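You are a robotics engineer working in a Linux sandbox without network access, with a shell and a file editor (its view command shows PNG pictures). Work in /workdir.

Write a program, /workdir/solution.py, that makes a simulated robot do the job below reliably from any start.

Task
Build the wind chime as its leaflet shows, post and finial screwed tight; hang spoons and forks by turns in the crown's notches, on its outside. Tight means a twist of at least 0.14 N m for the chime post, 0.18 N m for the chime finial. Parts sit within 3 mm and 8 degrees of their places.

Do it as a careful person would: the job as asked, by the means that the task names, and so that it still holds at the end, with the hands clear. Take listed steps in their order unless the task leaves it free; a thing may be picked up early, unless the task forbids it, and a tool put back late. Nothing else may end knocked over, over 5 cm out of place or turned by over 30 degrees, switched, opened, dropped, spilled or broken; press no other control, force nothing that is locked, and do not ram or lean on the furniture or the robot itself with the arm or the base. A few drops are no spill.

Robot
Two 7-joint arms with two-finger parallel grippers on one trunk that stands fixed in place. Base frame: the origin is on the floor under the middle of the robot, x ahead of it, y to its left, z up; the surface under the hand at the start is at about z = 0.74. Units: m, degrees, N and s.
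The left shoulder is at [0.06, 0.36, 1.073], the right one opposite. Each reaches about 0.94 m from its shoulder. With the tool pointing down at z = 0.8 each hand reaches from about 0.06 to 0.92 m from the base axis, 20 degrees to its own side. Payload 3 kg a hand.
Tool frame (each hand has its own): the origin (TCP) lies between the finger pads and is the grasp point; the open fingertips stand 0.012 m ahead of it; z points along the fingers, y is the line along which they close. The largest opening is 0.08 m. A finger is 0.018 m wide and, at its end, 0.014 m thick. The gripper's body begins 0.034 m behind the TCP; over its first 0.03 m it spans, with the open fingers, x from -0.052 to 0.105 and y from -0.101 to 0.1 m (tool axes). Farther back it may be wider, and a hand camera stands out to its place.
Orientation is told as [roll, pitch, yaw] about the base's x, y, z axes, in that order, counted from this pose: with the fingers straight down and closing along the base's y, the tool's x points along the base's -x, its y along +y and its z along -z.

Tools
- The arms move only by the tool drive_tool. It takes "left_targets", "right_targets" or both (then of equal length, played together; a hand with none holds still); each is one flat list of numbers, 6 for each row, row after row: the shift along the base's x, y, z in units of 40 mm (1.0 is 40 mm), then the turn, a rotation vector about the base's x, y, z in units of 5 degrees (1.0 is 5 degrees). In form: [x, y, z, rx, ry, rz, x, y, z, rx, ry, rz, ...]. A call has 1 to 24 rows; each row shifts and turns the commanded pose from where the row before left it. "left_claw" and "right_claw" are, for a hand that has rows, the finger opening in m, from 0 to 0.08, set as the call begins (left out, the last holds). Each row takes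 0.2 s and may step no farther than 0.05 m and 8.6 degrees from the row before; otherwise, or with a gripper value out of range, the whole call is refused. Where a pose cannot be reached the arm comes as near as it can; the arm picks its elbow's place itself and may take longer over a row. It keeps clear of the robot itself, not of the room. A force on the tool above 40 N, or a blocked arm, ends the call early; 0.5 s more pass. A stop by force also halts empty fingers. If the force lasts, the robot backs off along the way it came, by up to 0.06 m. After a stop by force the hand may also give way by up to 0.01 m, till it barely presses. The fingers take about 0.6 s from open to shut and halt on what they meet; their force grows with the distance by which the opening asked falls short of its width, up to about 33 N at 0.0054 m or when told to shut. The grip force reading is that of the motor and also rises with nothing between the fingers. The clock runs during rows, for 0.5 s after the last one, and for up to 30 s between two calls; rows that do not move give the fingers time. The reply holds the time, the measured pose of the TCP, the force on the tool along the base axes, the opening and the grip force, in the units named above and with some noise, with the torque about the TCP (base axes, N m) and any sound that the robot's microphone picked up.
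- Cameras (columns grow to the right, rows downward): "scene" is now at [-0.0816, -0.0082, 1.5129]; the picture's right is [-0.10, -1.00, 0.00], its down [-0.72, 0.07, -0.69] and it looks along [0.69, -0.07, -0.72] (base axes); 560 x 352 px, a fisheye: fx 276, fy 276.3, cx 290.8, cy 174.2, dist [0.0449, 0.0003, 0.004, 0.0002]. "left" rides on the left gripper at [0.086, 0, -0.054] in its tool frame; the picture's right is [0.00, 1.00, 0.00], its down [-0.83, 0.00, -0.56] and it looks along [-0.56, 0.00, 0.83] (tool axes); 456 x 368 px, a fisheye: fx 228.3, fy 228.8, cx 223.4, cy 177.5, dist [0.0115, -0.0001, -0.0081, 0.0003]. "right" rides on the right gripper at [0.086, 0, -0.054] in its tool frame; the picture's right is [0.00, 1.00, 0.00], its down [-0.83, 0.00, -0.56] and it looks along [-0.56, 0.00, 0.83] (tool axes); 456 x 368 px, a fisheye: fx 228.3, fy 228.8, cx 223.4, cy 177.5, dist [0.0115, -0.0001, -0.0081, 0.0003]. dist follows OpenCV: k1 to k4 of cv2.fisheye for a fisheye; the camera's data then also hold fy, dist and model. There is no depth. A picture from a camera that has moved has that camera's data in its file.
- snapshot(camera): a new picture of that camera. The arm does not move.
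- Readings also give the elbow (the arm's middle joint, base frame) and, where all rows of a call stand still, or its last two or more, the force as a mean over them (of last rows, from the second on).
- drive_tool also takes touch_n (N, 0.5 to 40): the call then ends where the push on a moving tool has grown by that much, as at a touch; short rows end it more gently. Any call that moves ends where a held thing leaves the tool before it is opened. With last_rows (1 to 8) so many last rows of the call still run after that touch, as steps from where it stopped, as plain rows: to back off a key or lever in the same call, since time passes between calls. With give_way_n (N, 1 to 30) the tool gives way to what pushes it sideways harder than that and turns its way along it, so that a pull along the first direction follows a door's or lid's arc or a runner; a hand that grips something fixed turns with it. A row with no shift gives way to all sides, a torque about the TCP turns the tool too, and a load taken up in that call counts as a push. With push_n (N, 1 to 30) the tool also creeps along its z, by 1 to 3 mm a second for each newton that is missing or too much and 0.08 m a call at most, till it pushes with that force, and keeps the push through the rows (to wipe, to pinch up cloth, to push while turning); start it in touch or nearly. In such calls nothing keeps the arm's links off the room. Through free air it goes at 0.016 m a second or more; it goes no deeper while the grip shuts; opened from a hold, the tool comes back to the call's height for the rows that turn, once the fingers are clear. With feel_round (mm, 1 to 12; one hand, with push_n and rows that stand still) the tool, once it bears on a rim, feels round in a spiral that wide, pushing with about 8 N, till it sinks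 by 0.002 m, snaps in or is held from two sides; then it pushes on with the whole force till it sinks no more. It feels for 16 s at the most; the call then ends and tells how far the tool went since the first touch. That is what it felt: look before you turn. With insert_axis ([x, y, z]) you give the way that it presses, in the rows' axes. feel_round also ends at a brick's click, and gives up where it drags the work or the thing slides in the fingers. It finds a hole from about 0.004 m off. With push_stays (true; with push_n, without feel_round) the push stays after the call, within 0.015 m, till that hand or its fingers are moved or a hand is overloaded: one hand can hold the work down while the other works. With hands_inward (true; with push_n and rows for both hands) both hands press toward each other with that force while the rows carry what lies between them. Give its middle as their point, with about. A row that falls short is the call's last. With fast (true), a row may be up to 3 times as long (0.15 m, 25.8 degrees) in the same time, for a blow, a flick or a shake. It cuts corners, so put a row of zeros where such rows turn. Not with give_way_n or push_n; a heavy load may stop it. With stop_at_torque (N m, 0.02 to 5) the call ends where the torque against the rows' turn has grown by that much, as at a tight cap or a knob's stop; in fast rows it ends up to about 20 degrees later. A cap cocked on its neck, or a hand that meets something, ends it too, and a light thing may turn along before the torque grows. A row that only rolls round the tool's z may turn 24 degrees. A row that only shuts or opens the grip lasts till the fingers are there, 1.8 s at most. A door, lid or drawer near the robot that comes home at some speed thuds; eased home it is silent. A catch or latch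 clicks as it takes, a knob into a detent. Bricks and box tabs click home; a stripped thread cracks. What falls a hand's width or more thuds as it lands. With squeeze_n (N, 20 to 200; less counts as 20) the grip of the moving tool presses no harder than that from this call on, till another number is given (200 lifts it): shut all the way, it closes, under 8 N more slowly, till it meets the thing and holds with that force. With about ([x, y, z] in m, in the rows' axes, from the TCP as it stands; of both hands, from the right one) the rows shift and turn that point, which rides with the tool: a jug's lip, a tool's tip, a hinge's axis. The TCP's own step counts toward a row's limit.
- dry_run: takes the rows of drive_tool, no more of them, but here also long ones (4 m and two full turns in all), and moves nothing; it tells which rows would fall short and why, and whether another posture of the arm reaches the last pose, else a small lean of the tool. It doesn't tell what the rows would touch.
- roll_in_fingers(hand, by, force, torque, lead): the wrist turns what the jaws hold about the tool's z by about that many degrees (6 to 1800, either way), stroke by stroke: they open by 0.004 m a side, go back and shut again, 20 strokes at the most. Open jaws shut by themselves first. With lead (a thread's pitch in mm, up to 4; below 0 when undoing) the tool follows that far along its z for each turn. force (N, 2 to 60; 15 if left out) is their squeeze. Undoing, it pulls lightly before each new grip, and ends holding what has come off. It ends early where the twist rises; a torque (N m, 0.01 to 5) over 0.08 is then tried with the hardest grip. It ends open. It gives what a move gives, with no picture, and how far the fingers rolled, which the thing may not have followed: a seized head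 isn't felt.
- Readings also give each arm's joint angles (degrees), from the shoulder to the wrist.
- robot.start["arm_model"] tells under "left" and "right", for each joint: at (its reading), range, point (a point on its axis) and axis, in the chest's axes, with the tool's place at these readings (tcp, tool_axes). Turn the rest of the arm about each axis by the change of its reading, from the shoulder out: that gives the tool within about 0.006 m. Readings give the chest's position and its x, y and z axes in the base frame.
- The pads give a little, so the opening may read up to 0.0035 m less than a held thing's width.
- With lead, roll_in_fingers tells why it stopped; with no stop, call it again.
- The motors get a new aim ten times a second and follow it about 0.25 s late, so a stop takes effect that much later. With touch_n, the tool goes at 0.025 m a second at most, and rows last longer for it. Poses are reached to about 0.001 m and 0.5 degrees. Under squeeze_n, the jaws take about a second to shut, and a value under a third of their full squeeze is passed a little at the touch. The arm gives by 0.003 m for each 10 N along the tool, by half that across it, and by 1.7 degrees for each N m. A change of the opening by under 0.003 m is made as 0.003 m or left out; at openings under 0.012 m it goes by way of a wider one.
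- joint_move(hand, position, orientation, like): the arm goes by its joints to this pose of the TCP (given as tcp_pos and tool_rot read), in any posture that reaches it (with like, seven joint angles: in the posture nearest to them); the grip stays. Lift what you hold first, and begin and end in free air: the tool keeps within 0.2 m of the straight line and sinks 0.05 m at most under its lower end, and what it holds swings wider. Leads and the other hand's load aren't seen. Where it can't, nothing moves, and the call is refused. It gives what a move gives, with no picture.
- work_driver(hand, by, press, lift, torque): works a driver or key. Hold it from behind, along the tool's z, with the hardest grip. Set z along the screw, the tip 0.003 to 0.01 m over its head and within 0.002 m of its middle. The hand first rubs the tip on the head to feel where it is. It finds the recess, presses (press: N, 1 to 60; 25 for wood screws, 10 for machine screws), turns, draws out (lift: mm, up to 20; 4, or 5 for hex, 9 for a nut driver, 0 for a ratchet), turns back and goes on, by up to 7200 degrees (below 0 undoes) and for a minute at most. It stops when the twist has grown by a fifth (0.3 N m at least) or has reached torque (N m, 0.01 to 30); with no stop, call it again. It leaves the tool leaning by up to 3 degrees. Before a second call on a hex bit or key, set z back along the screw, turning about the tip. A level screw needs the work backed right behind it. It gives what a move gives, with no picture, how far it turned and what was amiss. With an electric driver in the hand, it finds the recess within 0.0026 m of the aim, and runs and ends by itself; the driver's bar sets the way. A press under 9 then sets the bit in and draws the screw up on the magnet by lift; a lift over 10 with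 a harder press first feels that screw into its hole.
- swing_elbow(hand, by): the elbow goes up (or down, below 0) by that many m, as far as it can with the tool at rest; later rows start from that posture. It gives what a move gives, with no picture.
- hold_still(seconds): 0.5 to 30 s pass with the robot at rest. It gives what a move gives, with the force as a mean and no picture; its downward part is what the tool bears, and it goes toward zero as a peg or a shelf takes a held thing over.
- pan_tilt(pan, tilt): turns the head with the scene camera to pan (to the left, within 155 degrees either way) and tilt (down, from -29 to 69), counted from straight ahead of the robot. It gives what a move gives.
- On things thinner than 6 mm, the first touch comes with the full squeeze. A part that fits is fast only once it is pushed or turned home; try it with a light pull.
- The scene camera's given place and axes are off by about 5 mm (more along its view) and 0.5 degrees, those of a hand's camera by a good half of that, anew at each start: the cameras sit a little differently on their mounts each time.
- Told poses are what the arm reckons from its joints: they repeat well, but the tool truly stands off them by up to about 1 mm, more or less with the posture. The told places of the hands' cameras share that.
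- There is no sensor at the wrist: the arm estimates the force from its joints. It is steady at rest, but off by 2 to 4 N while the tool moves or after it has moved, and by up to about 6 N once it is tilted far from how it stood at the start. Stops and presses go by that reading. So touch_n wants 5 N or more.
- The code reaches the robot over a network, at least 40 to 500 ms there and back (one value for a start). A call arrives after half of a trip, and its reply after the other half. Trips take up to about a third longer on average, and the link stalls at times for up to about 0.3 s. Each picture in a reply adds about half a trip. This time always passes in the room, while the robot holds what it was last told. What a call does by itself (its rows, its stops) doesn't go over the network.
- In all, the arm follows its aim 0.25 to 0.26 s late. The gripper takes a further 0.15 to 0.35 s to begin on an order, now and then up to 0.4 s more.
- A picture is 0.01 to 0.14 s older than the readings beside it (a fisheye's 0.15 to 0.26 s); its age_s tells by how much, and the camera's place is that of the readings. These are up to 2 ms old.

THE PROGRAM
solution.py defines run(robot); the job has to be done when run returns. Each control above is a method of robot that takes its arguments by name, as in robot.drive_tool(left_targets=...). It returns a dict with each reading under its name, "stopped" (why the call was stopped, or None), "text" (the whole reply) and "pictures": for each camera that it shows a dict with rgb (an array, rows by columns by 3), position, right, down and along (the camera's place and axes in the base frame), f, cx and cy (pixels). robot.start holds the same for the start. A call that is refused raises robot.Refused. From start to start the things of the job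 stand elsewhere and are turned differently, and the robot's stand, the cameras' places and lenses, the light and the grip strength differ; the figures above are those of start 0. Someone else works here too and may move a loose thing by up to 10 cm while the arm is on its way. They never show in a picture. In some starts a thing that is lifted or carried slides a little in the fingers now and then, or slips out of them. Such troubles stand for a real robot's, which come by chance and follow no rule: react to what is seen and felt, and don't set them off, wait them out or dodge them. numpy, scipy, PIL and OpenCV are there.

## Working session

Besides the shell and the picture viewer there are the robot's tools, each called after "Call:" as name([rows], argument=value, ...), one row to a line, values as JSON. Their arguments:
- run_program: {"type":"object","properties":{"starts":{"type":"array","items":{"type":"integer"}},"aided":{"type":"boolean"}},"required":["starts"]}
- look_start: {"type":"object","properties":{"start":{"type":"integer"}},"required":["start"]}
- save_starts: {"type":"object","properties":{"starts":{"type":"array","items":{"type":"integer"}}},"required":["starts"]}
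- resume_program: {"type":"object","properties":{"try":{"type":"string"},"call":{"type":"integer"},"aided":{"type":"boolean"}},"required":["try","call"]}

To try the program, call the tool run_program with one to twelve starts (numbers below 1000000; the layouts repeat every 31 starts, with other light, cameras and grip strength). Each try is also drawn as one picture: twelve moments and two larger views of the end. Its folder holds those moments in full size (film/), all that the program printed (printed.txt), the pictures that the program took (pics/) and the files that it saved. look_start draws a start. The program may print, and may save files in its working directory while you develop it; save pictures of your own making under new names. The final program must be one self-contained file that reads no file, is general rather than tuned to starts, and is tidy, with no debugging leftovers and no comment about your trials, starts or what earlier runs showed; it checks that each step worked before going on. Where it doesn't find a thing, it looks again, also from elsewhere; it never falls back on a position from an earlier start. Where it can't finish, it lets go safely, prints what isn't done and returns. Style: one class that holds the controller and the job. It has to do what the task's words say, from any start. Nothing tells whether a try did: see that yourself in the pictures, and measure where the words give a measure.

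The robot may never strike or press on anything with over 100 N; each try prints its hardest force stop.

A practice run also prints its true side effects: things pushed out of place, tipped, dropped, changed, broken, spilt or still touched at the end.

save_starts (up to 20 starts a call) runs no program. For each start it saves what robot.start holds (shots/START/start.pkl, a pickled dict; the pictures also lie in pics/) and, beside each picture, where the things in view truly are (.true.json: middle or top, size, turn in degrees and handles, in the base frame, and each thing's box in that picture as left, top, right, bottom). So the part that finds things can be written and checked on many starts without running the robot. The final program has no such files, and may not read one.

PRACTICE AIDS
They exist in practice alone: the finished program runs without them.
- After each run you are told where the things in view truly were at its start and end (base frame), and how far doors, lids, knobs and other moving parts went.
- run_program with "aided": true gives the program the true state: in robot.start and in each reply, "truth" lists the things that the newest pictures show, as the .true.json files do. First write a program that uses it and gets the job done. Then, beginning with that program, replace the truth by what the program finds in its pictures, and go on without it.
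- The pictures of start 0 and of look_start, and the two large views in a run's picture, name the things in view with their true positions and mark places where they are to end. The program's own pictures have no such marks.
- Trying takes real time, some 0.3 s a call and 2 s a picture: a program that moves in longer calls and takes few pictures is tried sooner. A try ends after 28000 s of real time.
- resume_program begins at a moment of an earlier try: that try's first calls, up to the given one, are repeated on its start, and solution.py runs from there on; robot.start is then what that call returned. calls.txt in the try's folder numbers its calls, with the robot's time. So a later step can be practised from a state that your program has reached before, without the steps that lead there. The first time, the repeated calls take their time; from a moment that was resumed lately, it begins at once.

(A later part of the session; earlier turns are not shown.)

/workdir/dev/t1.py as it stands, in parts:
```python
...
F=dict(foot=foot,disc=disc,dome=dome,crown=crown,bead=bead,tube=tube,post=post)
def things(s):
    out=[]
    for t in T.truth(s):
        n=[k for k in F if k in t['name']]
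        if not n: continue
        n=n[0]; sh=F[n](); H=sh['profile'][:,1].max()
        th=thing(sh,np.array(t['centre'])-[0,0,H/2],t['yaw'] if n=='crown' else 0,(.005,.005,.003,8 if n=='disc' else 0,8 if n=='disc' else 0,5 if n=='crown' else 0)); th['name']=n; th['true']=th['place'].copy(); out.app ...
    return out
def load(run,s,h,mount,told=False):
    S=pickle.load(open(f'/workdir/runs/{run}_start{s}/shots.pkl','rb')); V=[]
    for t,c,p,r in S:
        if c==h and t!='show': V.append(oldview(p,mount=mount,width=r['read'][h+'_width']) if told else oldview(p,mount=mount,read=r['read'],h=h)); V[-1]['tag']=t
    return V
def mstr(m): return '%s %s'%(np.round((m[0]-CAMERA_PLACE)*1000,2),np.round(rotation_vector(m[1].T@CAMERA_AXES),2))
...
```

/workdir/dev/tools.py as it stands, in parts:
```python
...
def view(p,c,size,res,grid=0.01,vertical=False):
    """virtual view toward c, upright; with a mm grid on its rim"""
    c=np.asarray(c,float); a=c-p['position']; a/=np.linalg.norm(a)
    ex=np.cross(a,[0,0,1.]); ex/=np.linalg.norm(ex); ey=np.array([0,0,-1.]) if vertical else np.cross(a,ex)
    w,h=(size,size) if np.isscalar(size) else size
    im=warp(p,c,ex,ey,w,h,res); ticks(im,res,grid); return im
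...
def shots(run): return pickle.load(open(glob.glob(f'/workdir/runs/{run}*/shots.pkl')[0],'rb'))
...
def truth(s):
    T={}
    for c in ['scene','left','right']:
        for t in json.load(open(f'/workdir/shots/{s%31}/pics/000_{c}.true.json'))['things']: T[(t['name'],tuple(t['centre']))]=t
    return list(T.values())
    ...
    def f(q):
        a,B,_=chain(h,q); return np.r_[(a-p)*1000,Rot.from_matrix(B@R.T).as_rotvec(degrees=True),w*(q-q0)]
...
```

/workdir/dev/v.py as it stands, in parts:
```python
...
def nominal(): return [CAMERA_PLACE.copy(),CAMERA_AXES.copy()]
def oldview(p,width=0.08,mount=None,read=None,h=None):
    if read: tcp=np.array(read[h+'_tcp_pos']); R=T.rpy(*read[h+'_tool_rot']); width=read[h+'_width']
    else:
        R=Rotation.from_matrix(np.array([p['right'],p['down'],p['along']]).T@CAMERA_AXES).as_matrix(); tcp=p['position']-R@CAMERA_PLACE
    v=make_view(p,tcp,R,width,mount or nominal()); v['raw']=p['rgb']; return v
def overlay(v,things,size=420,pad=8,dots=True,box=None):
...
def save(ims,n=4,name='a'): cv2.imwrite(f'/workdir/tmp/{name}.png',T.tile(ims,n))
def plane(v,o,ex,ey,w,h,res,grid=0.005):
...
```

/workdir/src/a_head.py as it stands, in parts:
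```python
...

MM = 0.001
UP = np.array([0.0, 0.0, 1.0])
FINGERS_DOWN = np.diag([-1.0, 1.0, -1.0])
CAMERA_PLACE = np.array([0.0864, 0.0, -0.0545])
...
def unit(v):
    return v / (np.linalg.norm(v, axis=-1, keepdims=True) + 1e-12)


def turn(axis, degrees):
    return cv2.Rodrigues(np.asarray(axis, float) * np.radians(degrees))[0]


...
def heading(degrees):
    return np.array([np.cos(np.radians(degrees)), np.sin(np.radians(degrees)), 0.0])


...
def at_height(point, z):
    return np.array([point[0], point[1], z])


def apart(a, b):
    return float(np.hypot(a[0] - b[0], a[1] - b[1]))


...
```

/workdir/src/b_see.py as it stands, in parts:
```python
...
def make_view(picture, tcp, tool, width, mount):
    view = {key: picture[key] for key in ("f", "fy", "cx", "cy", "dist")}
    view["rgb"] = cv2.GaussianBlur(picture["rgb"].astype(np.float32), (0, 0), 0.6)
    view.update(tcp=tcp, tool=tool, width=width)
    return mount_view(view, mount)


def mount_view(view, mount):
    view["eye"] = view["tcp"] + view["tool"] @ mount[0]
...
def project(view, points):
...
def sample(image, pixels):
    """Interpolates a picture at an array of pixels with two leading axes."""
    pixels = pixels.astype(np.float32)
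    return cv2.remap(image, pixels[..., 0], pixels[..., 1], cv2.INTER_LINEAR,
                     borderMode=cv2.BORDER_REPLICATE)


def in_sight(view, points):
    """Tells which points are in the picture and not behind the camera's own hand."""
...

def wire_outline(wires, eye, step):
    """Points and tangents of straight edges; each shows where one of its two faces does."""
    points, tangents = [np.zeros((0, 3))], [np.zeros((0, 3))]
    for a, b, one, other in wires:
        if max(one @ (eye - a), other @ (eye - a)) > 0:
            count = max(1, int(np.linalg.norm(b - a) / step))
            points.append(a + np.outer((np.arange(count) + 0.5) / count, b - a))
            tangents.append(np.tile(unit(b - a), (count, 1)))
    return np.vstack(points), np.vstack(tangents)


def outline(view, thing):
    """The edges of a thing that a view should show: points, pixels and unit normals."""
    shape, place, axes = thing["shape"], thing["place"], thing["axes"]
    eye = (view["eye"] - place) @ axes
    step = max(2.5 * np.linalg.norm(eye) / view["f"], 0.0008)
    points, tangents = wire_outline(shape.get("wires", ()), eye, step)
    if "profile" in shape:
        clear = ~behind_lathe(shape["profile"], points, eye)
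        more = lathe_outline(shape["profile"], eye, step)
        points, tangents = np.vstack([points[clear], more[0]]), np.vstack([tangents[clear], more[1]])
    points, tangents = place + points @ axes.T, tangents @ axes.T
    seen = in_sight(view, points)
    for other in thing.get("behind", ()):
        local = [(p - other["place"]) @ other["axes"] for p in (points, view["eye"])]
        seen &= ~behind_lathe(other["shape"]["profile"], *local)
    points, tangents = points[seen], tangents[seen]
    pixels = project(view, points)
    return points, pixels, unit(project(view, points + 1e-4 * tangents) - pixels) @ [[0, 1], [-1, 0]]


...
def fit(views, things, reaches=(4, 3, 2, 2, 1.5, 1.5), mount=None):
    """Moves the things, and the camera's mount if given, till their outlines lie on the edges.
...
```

View /workdir/tmp/a.png

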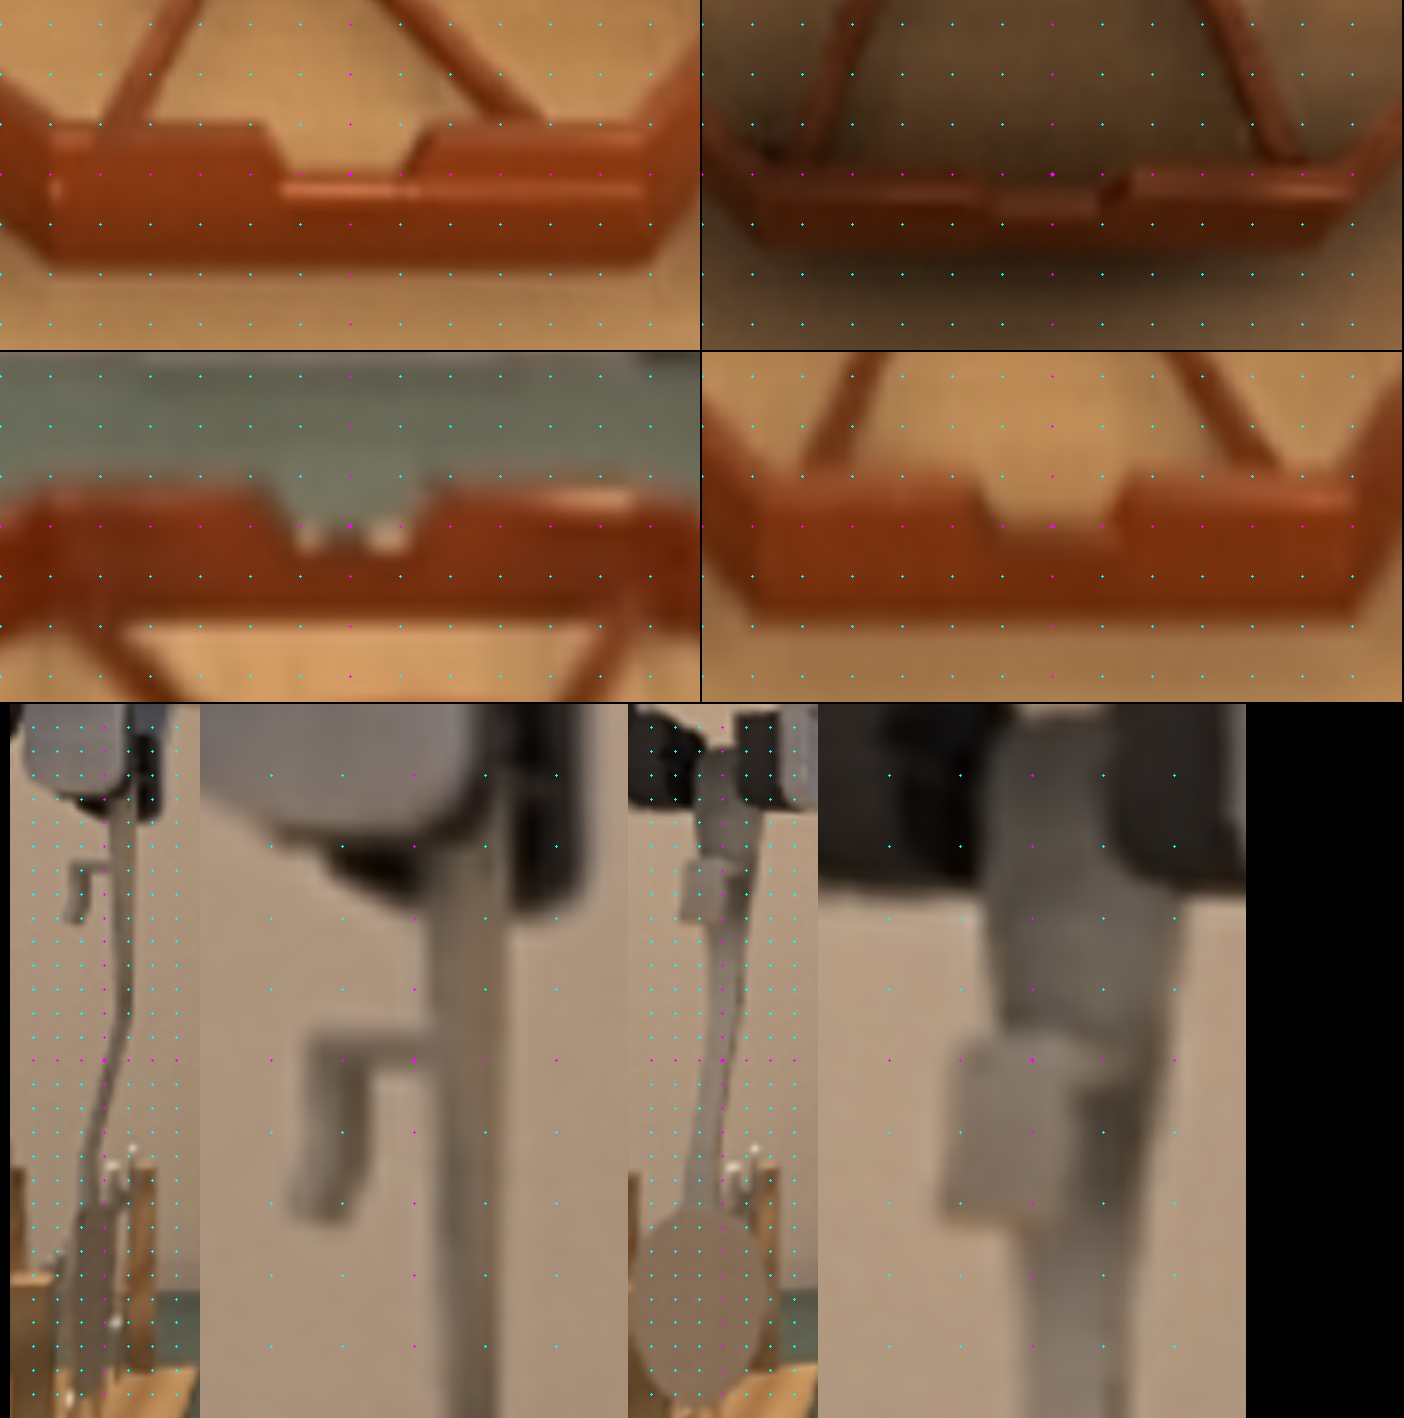

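```bash
cd /workdir
cd dev && cat > t4.py <<'E'
from t1 import *
import collections
PAR=dict(foot=(68,6.6,12,22,4),disc=(42,3,3,12,16,4.3),dome=(30,1.2,26.5,7.5,19,12.8,15.5,10,26,4.3),crown=(71.25,68.75,13.7,8.2,8.5,6,12,18,4.3),bead=(11.8,20,4.3),tube=(7.9,70,4.2),post=(12,28,7.7,35,50,3.9,233))
ALL={}
for s in range(12):
    m=nominal(); V=load('014',s,'left',m); th=things(s)
    for t in th: t['shape']=F[t['name']](*PAR[t['name']])
    fit(V,th,(6,5,4,3,3,2,2,2,1.5,1.5),m); ALL[s]=(m,V,th)
    print(s,mstr(m),' '.join('%s %.2f/%.1f'%(t['name'],t['support'],np.linalg.norm(t['place']-t['true'])*1000) for t in th))
pickle.dump(ALL,open('../tmp/ALL.pkl','wb'))
E
python3 t4.py; cat > t5.py <<'E'
from t1 import *
ALL=pickle.load(open('../tmp/ALL.pkl','rb'))
PT=dict(foot=[[x,y,.014] for x in(-.03,.03) for y in(-.03,.03)],disc=[[x,y,.003] for x in(-.02,.02) for y in(-.02,.02)],dome=[[x,y,.01] for x in(-.013,.013) for y in(-.013,.013)],crown=[[0,0,.005]],bead=[[0,y,.005] for y in(-.005,0,.005)],tube=[[0,0,z] for z in(.01,.03,.05)],post=[[0,0,z] for z in(.005,.015,.03,.08,.12,.16)])
col=dict(foot=(90,90,90),disc=(0,0,255),dome=(255,255,255),crown=(80,80,255),bead=(255,200,0),tube=(200,0,255),post=(0,255,255),table=(0,200,0),board=(0,140,255))
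ims=[np.zeros((600,600,3),np.uint8) for _ in range(3)]
for s,(m,V,th) in ALL.items():
    cr=[t for t in th if t['name']=='crown'][0]; ft=[t for t in th if t['name']=='foot'][0]
    for v in V:
        def get(P):
            P=np.array(P); P=P[in_sight(v,P)]
            return sample(v['rgb'],project(v,P)[None])[0] if len(P) else np.zeros((0,3))
        C={'table':get([ft['place']+0.085*heading(a) for a in(0,45,150,180,210)]+[[0.6,-0.1,0.74],[0.85,0.45,0.74]]),'board':get([cr['place']+cr['axes']@[x,y,0] for x,y in((-.07,-.08),(-0.06,.05),(0.04,-0.08))])}
        for t in th: C[t['name']]=get(t['place']+np.array(PT[t['name']]))
        ref=np.median(np.log(C['table']+4),0)
        for k,c in C.items():
            for x in c:
                l=np.log(x+4)
                for im,(a,b) in zip(ims,[(l[0]-l[1],l[2]-l[1]),(l[0]-l[1]-ref[0]+ref[1],l[2]-l[1]-ref[2]+ref[1]),(l[0]-l[1]-ref[0]+ref[1],(l[1]-ref[1])*0.7)]):
                    cv2.circle(im,(int(300+a*200),int(250-b*200)),1,col[k],-1)
for im in ims:
    for i in range(-3,4): im[:,300+100*i-1:300+100*i][::4]=128; im[max(250+100*i-1,0):max(250+100*i,0),::4]=128
save(ims,3)
E
python3 t5.py
```

```text
0 [-4.42  1.03  1.84] [ 0.03  0.11 -0.36] foot 0.73/1.8 disc 0.60/0.7 tube 0.63/0.8 bead 0.56/1.3 crown 0.62/0.5 bead 0.61/1.3 dome 0.60/0.6 post 0.63/0.4
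1 [ 2.34 -0.61 -0.92] [-0.17 -0.17  0.17] foot 0.67/1.4 disc 0.58/0.4 tube 0.58/0.9 bead 0.52/1.4 crown 0.58/0.6 bead 0.46/0.4 dome 0.57/0.4 post 0.57/0.8
2 [ 4.52 -0.22  0.43] [ 0.02  0.29 -0.13] foot 0.73/2.2 disc 0.65/1.1 tube 0.64/2.2 bead 0.74/1.6 crown 0.64/2.1 bead 0.67/1.6 dome 0.63/1.6 post 0.63/2.4
3 [ 0.32  0.39 -1.07] [ 0.26  0.02 -0.3 ] foot 0.75/2.1 disc 0.67/2.0 tube 0.68/1.8 bead 0.57/2.2 crown 0.66/2.0 bead 0.77/2.4 dome 0.66/2.2 post 0.67/1.4
4 [-2.14 -0.42  7.16] [ 0.26 -0.12 -0.18] foot 0.72/1.1 disc 0.67/1.2 tube 0.63/0.7 bead 0.65/0.8 crown 0.62/1.3 bead 0.72/0.5 dome 0.56/0.5 post 0.64/0.8
5 [ 1.78 -0.06  1.22] [0.08 0.13 0.13] foot 0.77/0.7 disc 0.70/1.4 tube 0.72/1.2 bead 0.77/1.8 crown 0.68/2.1 bead 0.80/1.1 dome 0.68/1.1 post 0.66/1.6
6 [ 2.08 -0.96 -6.12] [-0.01  0.01 -0.05] foot 0.75/1.2 disc 0.66/0.9 tube 0.66/1.2 bead 0.61/0.9 crown 0.64/0.6 bead 0.73/0.3 dome 0.63/0.6 post 0.65/0.8
7 [-5.23  1.89  5.75] [-0.21 -0.09 -0.44] foot 0.74/1.5 disc 0.65/1.1 tube 0.67/1.2 bead 0.76/1.2 crown 0.65/1.8 bead 0.36/7.5 dome 0.63/1.4 post 0.64/1.4
8 [ 4.5  -2.98 -3.5 ] [ 0.07 -0.2  -0.14] foot 0.69/1.7 disc 0.63/1.3 tube 0.60/0.7 bead 0.61/0.6 crown 0.59/0.6 bead 0.56/1.8 dome 0.57/0.8 post 0.60/0.2
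9 [-0.65 -0.46  1.02] [ 0.11 -0.34  0.09] foot 0.73/1.2 disc 0.65/1.0 tube 0.64/0.2 bead 0.62/1.6 crown 0.61/1.4 bead 0.63/1.1 dome 0.59/1.0 post 0.62/0.5
10 [ 0.26  0.53 -0.49] [-0.43 -0.21  0.12] foot 0.76/2.1 disc 0.67/1.4 tube 0.70/1.7 bead 0.79/1.4 crown 0.67/1.2 bead 0.68/1.3 dome 0.70/1.2 post 0.66/1.7
11 [-1.72  1.49  1.49] [ 0.1  -0.24 -0.15] foot 0.75/1.2 disc 0.66/1.6 tube 0.68/0.7 bead 0.74/0.6 crown 0.65/1.1 bead 0.72/0.9 dome 0.65/0.5 post 0.66/0.8
```

View /workdir/tmp/a.png

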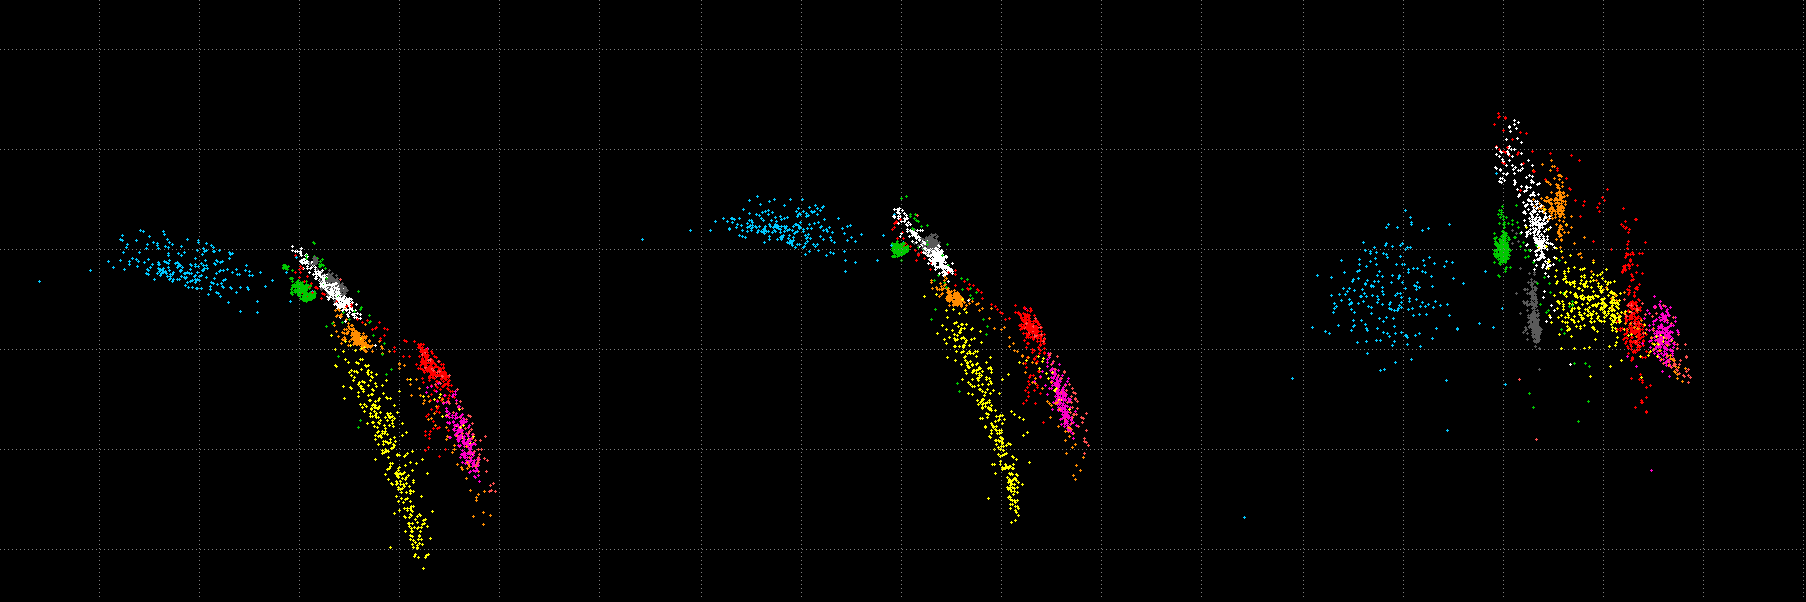

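```bash
cd /workdir/dev && cat > t6.py <<'E'
from t1 import *
D,PAR=pickle.load(open('../tmp/D.pkl','rb'))
s=11; m=nominal(); V=load('014',s,'right',m)+load('015',s,'right',m); th=D[1][2]
for t in th: t['slack']=np.array([.001]*3+[0]*3)
for r in([6,5,4,3],[3,2,2,1.5,1.5]): fit(V[:6] if r[0]==6 else V,[t for t in th if t['name'] in('foot','disc','dome','crown')],r,m); print(mstr(m))
pickle.dump((m,V),open('../tmp/R11.pkl','wb'))
sp=np.array([0.632,-0.339,0.9]); f=heading(4); sd=heading(-86); fk=np.array([0.710,-0.308,0.9]); mid=np.array([0.6335,-0.366,0.9])
W={t:[v for v in V if v['tag']==t] for t in('spoon','fork')}
a=plane(W['spoon'][0],mid-0.004*f-0.07*UP,sd,-UP,0.32,0.18,0.0004,0.01)
b=plane(V[3],at_height(mid+0.04*f,0.75),sd,-f,0.32,0.18,0.0004,0.01)
c=plane(W['spoon'][2],sp-0.004*f-0.07*UP,sd,-UP,0.05,0.16,0.00025); d=plane(W['fork'][2],fk-0.004*f-0.07*UP,sd,-UP,0.05,0.16,0.00025)
c2=plane(W['spoon'][0],sp+0.004*f-0.07*UP,sd,-UP,0.05,0.16,0.00025); d2=plane(W['fork'][2],fk+0.004*f-0.07*UP,sd,-UP,0.05,0.16,0.00025)
e=plane(W['spoon'][1],at_height(mid+0.04*f+0.05*-sd,0.873),sd,-f,0.2,0.16,0.00025,0.01)
A=np.hstack([a,b]); B=np.hstack([c,c2,d,d2,e]); w=max(A.shape[1],B.shape[1])
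cv2.imwrite('../tmp/a.png',np.vstack([cv2.copyMakeBorder(i,0,0,0,w-i.shape[1],0) for i in(A,B)]))
E
python3 t6.py
```

```text
[ 0.11 -0.03  2.28] [ 0.21 -0.55  0.11]
[-0.58 -1.56  3.5 ] [ 0.03 -0.55  0.02]
```

View /workdir/tmp/a.png

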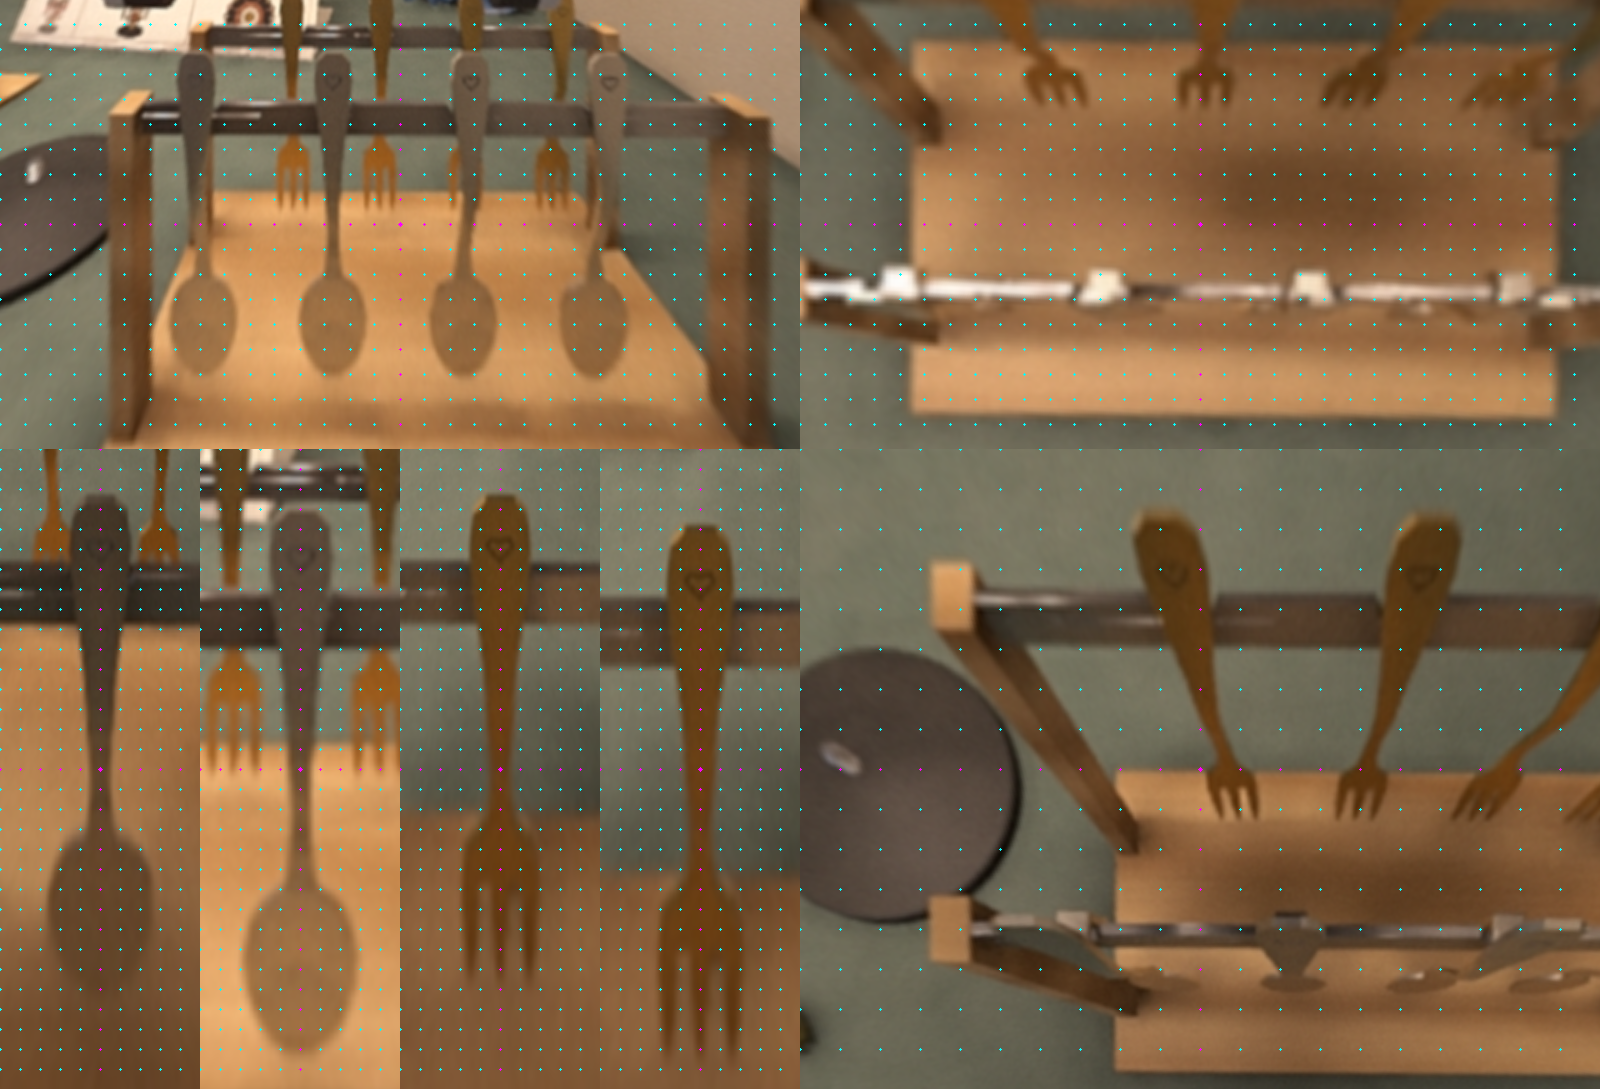

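```bash
cd /workdir && cp src/c_shapes.py dev/old_shapes.py && python3 - <<'E'
s=open('src/b_see.py').read()
a=s.index('def wire_outline'); b=s.index('def outline(')
s=s[:a]+'''def along_wires(wires, step):
    """Evenly spaced points and their tangents on straight edges."""
    span = wires[:, 1] - wires[:, 0]
    count = np.maximum(np.linalg.norm(span, axis=1) // step, 1).astype(int)
    index = np.repeat(np.arange(len(wires)), count)
    share = (np.arange(len(index)) - (np.cumsum(count) - count)[index] + 0.5) / count[index]
    return wires[index, 0] + share[:, None] * span[index], unit(span)[index]


'''+s[b:]
s=s.replace('''    points, tangents = wire_outline(shape.get("wires", ()), eye, step)
''','''    wires = shape.get("wires", np.zeros((0, 4, 3)))
    front = (wires[:, 2:] * (eye - wires[:, :1])).sum(-1) > 0
    points, tangents = along_wires(wires[front[:, 0] != front[:, 1]], step)
''')
s=s.replace('''    view.update(tcp=tcp, tool=tool, width=width)''','''    view.update(tcp=tcp, tool=tool, width=width, colours={})''')
s+='''

# ---------------------------------------------------------------- searching

def colour_map(view, colour):
    """How much each pixel looks like one of the job's materials, from 0 to 1."""
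    if colour not in view["colours"]:
        red, green, blue = np.moveaxis(np.log(view["rgb"] + 4) - view["cloth"], -1, 0)
        u, v = red - green, blue - green
        margins = {
            "cloth": [0.11 - np.abs(u), 0.13 - np.abs(v), green + 0.9],
            "wood": [u - 0.14, 0.46 - u, -0.11 - v, v + 0.45, green],
            "teal": [-0.2 - u],
            "copper": [u + 0.33 * v - 0.33],
            "brass": [-0.45 - v, 0.28 - u - 0.33 * v],
            "silver": [u + v - 0.08, 0.36 - u, u + 0.1, green + 0.3],
            "iron": [u + v - 0.08, 0.36 - u, u, 0.05 - green],
        }[colour]
        view["colours"][colour] = np.clip(0.5 + np.min(margins, axis=0) / 0.08, 0, 1).astype(np.float32)
    return view["colours"][colour]


def cloth_colour(view):
    """The logarithm of the green table top's colour, to judge the other colours by."""
    logs = np.log(view["rgb"] + 4).reshape(-1, 3)
    u, v = logs[:, 0] - logs[:, 1], logs[:, 2] - logs[:, 1]
    green = (np.abs(u + 0.02) < 0.18) & (np.abs(v + 0.2) < 0.2) & (u + v < -0.11) & (logs[:, 1] > 3.6)
    return np.median(logs[green], axis=0) if green.sum() > 500 else np.log([95, 95, 78])


def ground_grid(low, high, step):
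    x, y = (np.arange(a, b + step / 2, step) for a, b in zip(low, high))
    return np.stack(np.meshgrid(x, y, [0.0], indexing="ij"), -1)[:, :, 0]


def colour_plan(views, colour, points):
    """Sums over the views how much a grid of points has the colour, and how often it is seen."""
    seen = [in_sight(view, points).astype(np.float32) for view in views]
    shown = [sample(colour_map(view, colour), project(view, points)) for view in views]
    return np.sum(np.multiply(seen, shown), axis=0), np.sum(seen, axis=0)


def peaks(score, size, count):
    found = np.argwhere((score == ndimage.maximum_filter(score, size)) & (score > 0.12))
    return sorted(map(tuple, found), key=lambda index: -score[index])[:count]


def round_candidates(views, shape, low, high, count):
    """Places between two corners where the colours lie as a round part's would."""
    step, border = 0.003, 0.1
    grid = ground_grid(np.subtract(low, border), np.add(high, border), step)
    radius = np.hypot(*np.mgrid[-32:33, -32:33]) * step / MM
    score = 0
    for z, *rings in shape["rings"]:
        total, seen = colour_plan(views, shape["colour"], grid + (TABLE + 0.004 + z * MM) * UP)
        for inner, outer, weight in rings:
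            kernel = ((radius >= inner) & (radius <= outer)).astype(np.float32)
            kernel /= kernel.sum()
            score = score + weight * cv2.filter2D(total, -1, kernel) / (cv2.filter2D(seen, -1, kernel) + 0.3)
    score = score * ((grid[..., :2] >= low) & (grid[..., :2] <= high)).all(-1) / len(shape["rings"])
    return [(grid[index] + (TABLE + 0.004) * UP, 0.0, score[index]) for index in peaks(score, 9, count)]


def plate_candidates(views, shape, low, high, count):
    """Places and headings at which a wooden plate of the shape's size lies on the cloth."""
    step, border = 0.005, 0.22
    grid = ground_grid(np.subtract(low, border), np.add(high, border), step) + (TABLE + 0.008) * UP
    wood, seen = colour_plan(views, "wood", grid)
    cloth = colour_plan(views, "cloth", grid)[0]
    plan = (wood - cloth) / (seen + 0.3)
    offsets = np.moveaxis(np.mgrid[-44:45, -44:45], 0, -1) * step
    yaws, scores = np.arange(-90, 90, 4.0), []
    for yaw in yaws:
        beyond = (np.abs(offsets @ turn(UP, yaw)[:2, :2]) - shape["half"]).max(-1)
        kernel = (-np.sign(beyond) * (np.abs(beyond) < 0.02)).astype(np.float32)
        scores.append(cv2.filter2D(plan, -1, kernel / np.abs(kernel).sum()))
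    score = np.max(scores, axis=0) * ((grid[..., :2] >= low) & (grid[..., :2] <= high)).all(-1)
    best = np.argmax(scores, axis=0)
    return [(at_height(grid[index], TABLE), yaws[best[index]], score[index]) for index in peaks(score, 11, count)]
'''
s=s.replace('''    return mount_view(view, mount)


def mount_view''','''    view["cloth"] = cloth_colour(view).astype(np.float32)
    return mount_view(view, mount)


def mount_view''')
open('src/b_see.py','w').write(s)
s=open('src/a_head.py').read()
s=s.replace('MM = 0.001\n','MM = 0.001\nTABLE = 0.74\n')
open('src/a_head.py','w').write(s)
E
cat > src/c_shapes.py <<'E'


# ---------------------------------------------------------------- the parts, in mm

def lathe(*profile, bore=False):
    """A turned body from its radii and heights, bottom to top."""
    top = profile[-1][1]
    end = [(4.3, top), (4.3, top - 1)] if bore else [(0, top)]
    return np.array([(0, profile[0][1]), *profile, *end], float) * MM


def slab(corners, origin, first, second, thickness):
    """The edges of a flat polygon of some thickness: two ends and two face normals each."""
    first, second = np.array(first, float), np.array(second, float)
    face = np.cross(first, second)
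    points = origin + np.array(corners, float) @ [first, second]
    sides = unit(np.cross(np.roll(points, -1, 0) - points, face))
    half, wires = face * thickness / 2, []
    for i, (a, b) in enumerate(zip(points, np.roll(points, -1, 0))):
        wires += [((a + s * half) * MM, (b + s * half) * MM, s * face, sides[i]) for s in (-1, 1)]
        if thickness > 5:
            wires.append(((a - half) * MM, (a + half) * MM, sides[i - 1], sides[i]))
    return np.array(wires)


def block(middle, size):
    x, y = size[0] / 2, size[1] / 2
    return slab([(-x, -y), (x, -y), (x, y), (-x, y)], np.array(middle), (1, 0, 0), (0, 1, 0), size[2])


def mirrored(half):
    return list(half) + [(-y, z) for y, z in reversed(half)]


def crown_rim():
    """Eight notched sides; the x axis goes through a notch."""
    side = mirrored([(29, 0.5), (29, 13.7), (8.5, 13.7), (6, 8.2)])
    wires = np.vstack([slab(side, 70 * heading(a), heading(a + 90), UP, 2.5) for a in range(0, 360, 45)])
    return wires[np.abs(wires[:, 0, 2] - wires[:, 1, 2]) < 0.01]


def cutlery(lower):
    """A hanging spoon or fork from the top of its handle down; its hook points along x."""
    handle = [(2.4, -84), (2.8, -58), (4.2, -40), (6.5, -22), (7.4, -14), (7, -4), (4.5, 0)]
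    wires = slab(mirrored(lower + handle), np.zeros(3), (0, 1, 0), UP, 2.3)
    wires[:, :2, 0] += np.interp(wires[:, :2, 2], [-0.084, -0.058], [0.008, 0])
    return wires


def rack():
    parts = [block((0, 0, 5), (150, 258, 10))]
    for x in (-40, 40):
        parts.append(slab(mirrored([(119, 120), (119, 132.5)]), np.array([x, 0, 0]), (0, 1, 0), UP, 2.5))
        parts += [block((x, y, 73), (16, 10, 126)) for y in (-124, 124)]
    return np.vstack(parts)


BALL = [(np.sqrt(11.8 ** 2 - (z - 10) ** 2), z) for z in np.linspace(0, 20, 9)]
SHAPES = {
    "foot": dict(profile=lathe((68, 0), (68, 6.6), (12, 22), (4, 22), (4, 34)), colour="iron",
                 rings=[(8, (10, 62, 1), (74, 86, -1))]),
    "post": dict(profile=lathe((12, 0), (12, 28), (7.7, 35), (7.7, 50), (3.9, 50), (3.9, 233)), colour="brass",
                 rings=[(z, (0, 3.5, 1), (16, 24, -1)) for z in (20, 45, 90, 140, 190)]),
    "disc": dict(profile=lathe((42, 0), (42, 3), (12, 3), (12, 16), bore=True), colour="copper",
                 rings=[(5, (0, 38, 1), (47, 58, -1))]),
    "tube": dict(profile=lathe((7.9, 0), (7.9, 70), bore=True), colour="copper",
                 rings=[(z, (0, 5, 1), (16, 24, -1)) for z in (12, 35, 60)]),
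    "bead": dict(profile=lathe(*BALL, bore=True), colour="teal", rings=[(10, (0, 9, 1), (18, 26, -0.7))]),
    "crown": dict(profile=lathe((12, 0), (12, 18), bore=True), wires=crown_rim(), colour="copper",
                  rings=[(9, (67, 77, 1), (0, 10, 0.4), (84, 95, -1), (30, 58, -0.4))]),
    "dome": dict(profile=lathe((30, 0), (30, 1.2), (26.5, 7.5), (19, 12.8), (10, 15.5), (10, 26), bore=True),
                 colour="silver", rings=[(12, (0, 24, 1), (36, 46, -1))]),
    "finial": dict(profile=lathe((9, 0), (9, 4), (13, 5), (13, 16), (5, 20), (7, 25), (5.5, 29), (1, 34)),
                   colour="brass", rings=[(10, (0, 11, 1), (24, 32, -1))]),
    "board": dict(wires=block((0, 0, 4), (300, 250, 8)), half=(0.15, 0.125)),
    "rack": dict(wires=rack(), half=(0.075, 0.129)),
    "spoon": dict(wires=cutlery([(4, -136), (10, -129), (13.5, -114), (10.5, -99), (3, -92)])),
    "fork": dict(wires=cutlery([(9.5, -136), (10.5, -116), (9.5, -100), (3, -91)])),
}
E
cd dev && cat > t7.py <<'E'
from v import *
import time
def load(run,s,h,mount,tags=None):
    S=pickle.load(open(f'/workdir/runs/{run}_start{s}/shots.pkl','rb')); V=[]
    for t,c,p,r in S:
        if c==h and t!='show' and (tags is None or t in tags): V.append(oldview(p,mount=mount,read=r['read'],h=h)); V[-1]['tag']=t
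    return V
def thing(n,p,yaw=0,slack=(.005,.005,.003,0,0,0)): return dict(name=n,shape=SHAPES[n],place=np.array(p,float),axes=turn(UP,yaw),slack=np.array(slack,float))
if __name__=='__main__':
  ims=[]
  for s in range(12):
    V=load('014',s,'left',nominal(),('s0','s1','s3')); W=load('014',s,'right',nominal(),('s0','s1','s3')); t0=time.time(); line=[]
    for n in('foot','post','disc','tube','bead','crown','dome','finial'):
        C=round_candidates(V,SHAPES[n],(0.5,-0.3),(0.97,0.55),3)
        tr=[np.array(t['centre']) for t in T.truth(s) if n in t['name']]
        line.append(n+' '+','.join('%.2f%s'%(c[2],'*' if tr and min(apart(c[0],t) for t in tr)<0.01 else '') for c in C))
    for n,U,lo,hi in(('board',V,(0.55,-0.1),(0.95,0.45)),('rack',W,(0.55,-0.6),(0.95,-0.1))):
        C=plate_candidates(U,SHAPES[n],lo,hi,2); line.append(n+' '+','.join('%.2f(%d)'%(c[2],c[1]) for c in C))
        t=thing(n,C[0][0],C[0][1],(.01,.01,.001,0,0,5)); fit(U,[t],(5,4,3,2,2)); line.append('%.2f'%t['support'])
        if s<4: ims.append(overlay(U[2 if n=='board' else 1],[t]))
    print(s,'%.1fs'%(time.time()-t0),' '.join(line))
  save(ims,4)
E
python3 t7.py
```

```text
0 1.5s foot 0.89*,0.17,0.16 post 0.44*,0.15,0.15 disc 0.83*,0.27,0.19 tube 0.73*,0.47,0.37 bead 0.90*,0.90* crown 1.00*,0.32,0.31 dome 0.82*,0.74,0.47 finial 0.81,0.59,0.14 board 0.61(-2),0.30(-2) 0.69 rack 0.54(6),0.29(-90) 0.53
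1 1.4s foot 0.85*,0.26,0.25 post 0.31*,0.22,0.14 disc 0.91*,0.22,0.18 tube 0.71*,0.53,0.37 bead 0.90*,0.82* crown 0.96*,0.33,0.31 dome 0.72*,0.69,0.46 finial 0.70,0.58,0.18 board 0.66(2),0.29(2) 0.66 rack 0.57(6),0.30(-90) 0.51
2 1.2s foot 0.86*,0.25,0.25 post 0.27,0.25,0.20 disc 0.91,0.33,0.21 tube 0.69,0.47,0.35 bead 0.85*,0.76 crown 1.00,0.36,0.34 dome 0.78*,0.46,0.44 finial 0.79,0.48,0.21 board 0.55(-2),0.27(-2) 0.66 rack 0.57(2),0.32(-90) 0.47
3 1.2s foot 0.85,0.31,0.29 post 0.42*,0.18,0.18 disc 0.90*,0.35,0.18 tube 0.71*,0.43,0.33 bead 0.91*,0.84* crown 0.98*,0.37,0.34 dome 0.81*,0.67,0.44 finial 0.59,0.59,0.13 board 0.69(-2),0.33(-2) 0.72 rack 0.53(-30),0.27(58) 0.42
4 1.4s foot 0.85*,0.25,0.25 post 0.22,0.22,0.20 disc 0.87*,0.36,0.23 tube 0.67*,0.41,0.36 bead 0.79*,0.78* crown 1.01*,0.37,0.36 dome 0.68*,0.41,0.38 finial 0.79,0.49,0.23 board 0.53(2),0.25(2) 0.63 rack 0.55(2),0.29(-90) 0.46
5 1.2s foot 0.86*,0.28,0.25 post 0.46*,0.36,0.34 disc 0.91*,0.30,0.17 tube 0.67*,0.46,0.36 bead 0.84*,0.80* crown 1.01*,0.33,0.32 dome 0.81*,0.73,0.49 finial 0.76,0.70,0.22 board 0.58(14),0.27(14) 0.67 rack 0.52(-6),0.30(-90) 0.52
6 1.2s foot 0.83,0.25,0.20 post 0.39*,0.15,0.14 disc 0.88*,0.23,0.19 tube 0.74*,0.45,0.40 bead 0.90*,0.80* crown 0.92*,0.32,0.31 dome 0.81,0.71,0.43 finial 0.79,0.52,0.14 board 0.61(-2),0.30(-2) 0.62 rack 0.52(26),0.29(-66) 0.41
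7 1.2s foot 0.86,0.20,0.19 post 0.48*,0.24,0.22 disc 0.91*,0.27,0.21 tube 0.73*,0.48,0.44 bead 0.91*,0.80* crown 1.01*,0.33,0.33 dome 0.74*,0.73,0.50 finial 0.76,0.62,0.24 board 0.55(-2),0.28(2) 0.69 rack 0.53(6),0.31(-90) 0.50
8 1.4s foot 0.80,0.31,0.25 post 0.28*,0.18,0.16 disc 0.91*,0.27,0.21 tube 0.70*,0.52,0.41 bead 0.89*,0.89* crown 0.99*,0.36,0.31 dome 0.71*,0.54,0.38 finial 0.55,0.47,0.19 board 0.61(-2),0.30(-2) 0.63 rack 0.53(-18),0.27(74) 0.51
9 1.2s foot 0.86,0.19,0.18 post 0.41*,0.24,0.20 disc 0.91*,0.29,0.20 tube 0.70*,0.42,0.40 bead 0.90*,0.90* crown 0.98*,0.34,0.33 dome 0.72*,0.67,0.42 finial 0.77,0.71,0.22 board 0.60(-2),0.27(2) 0.64 rack 0.55(-22),0.29(70) 0.46
10 1.4s foot 0.88*,0.35,0.35 post 0.34*,0.17,0.16 disc 0.73*,0.30,0.21 tube 0.71*,0.39,0.38 bead 0.89*,0.86* crown 0.98*,0.35,0.33 dome 0.75,0.73*,0.39 finial 0.65,0.64,0.24 board 0.63(2),0.29(-2) 0.69 rack 0.53(-26),0.27(58) 0.48
11 1.2s foot 0.88,0.29,0.17 post 0.48*,0.20,0.20 disc 0.90*,0.28,0.20 tube 0.72*,0.46,0.36 bead 0.87*,0.82* crown 1.01*,0.34,0.33 dome 0.80*,0.72,0.48 finial 0.80,0.66,0.15 board 0.61(-2),0.28(2) 0.67 rack 0.54(2),0.33(-90) 0.46
```

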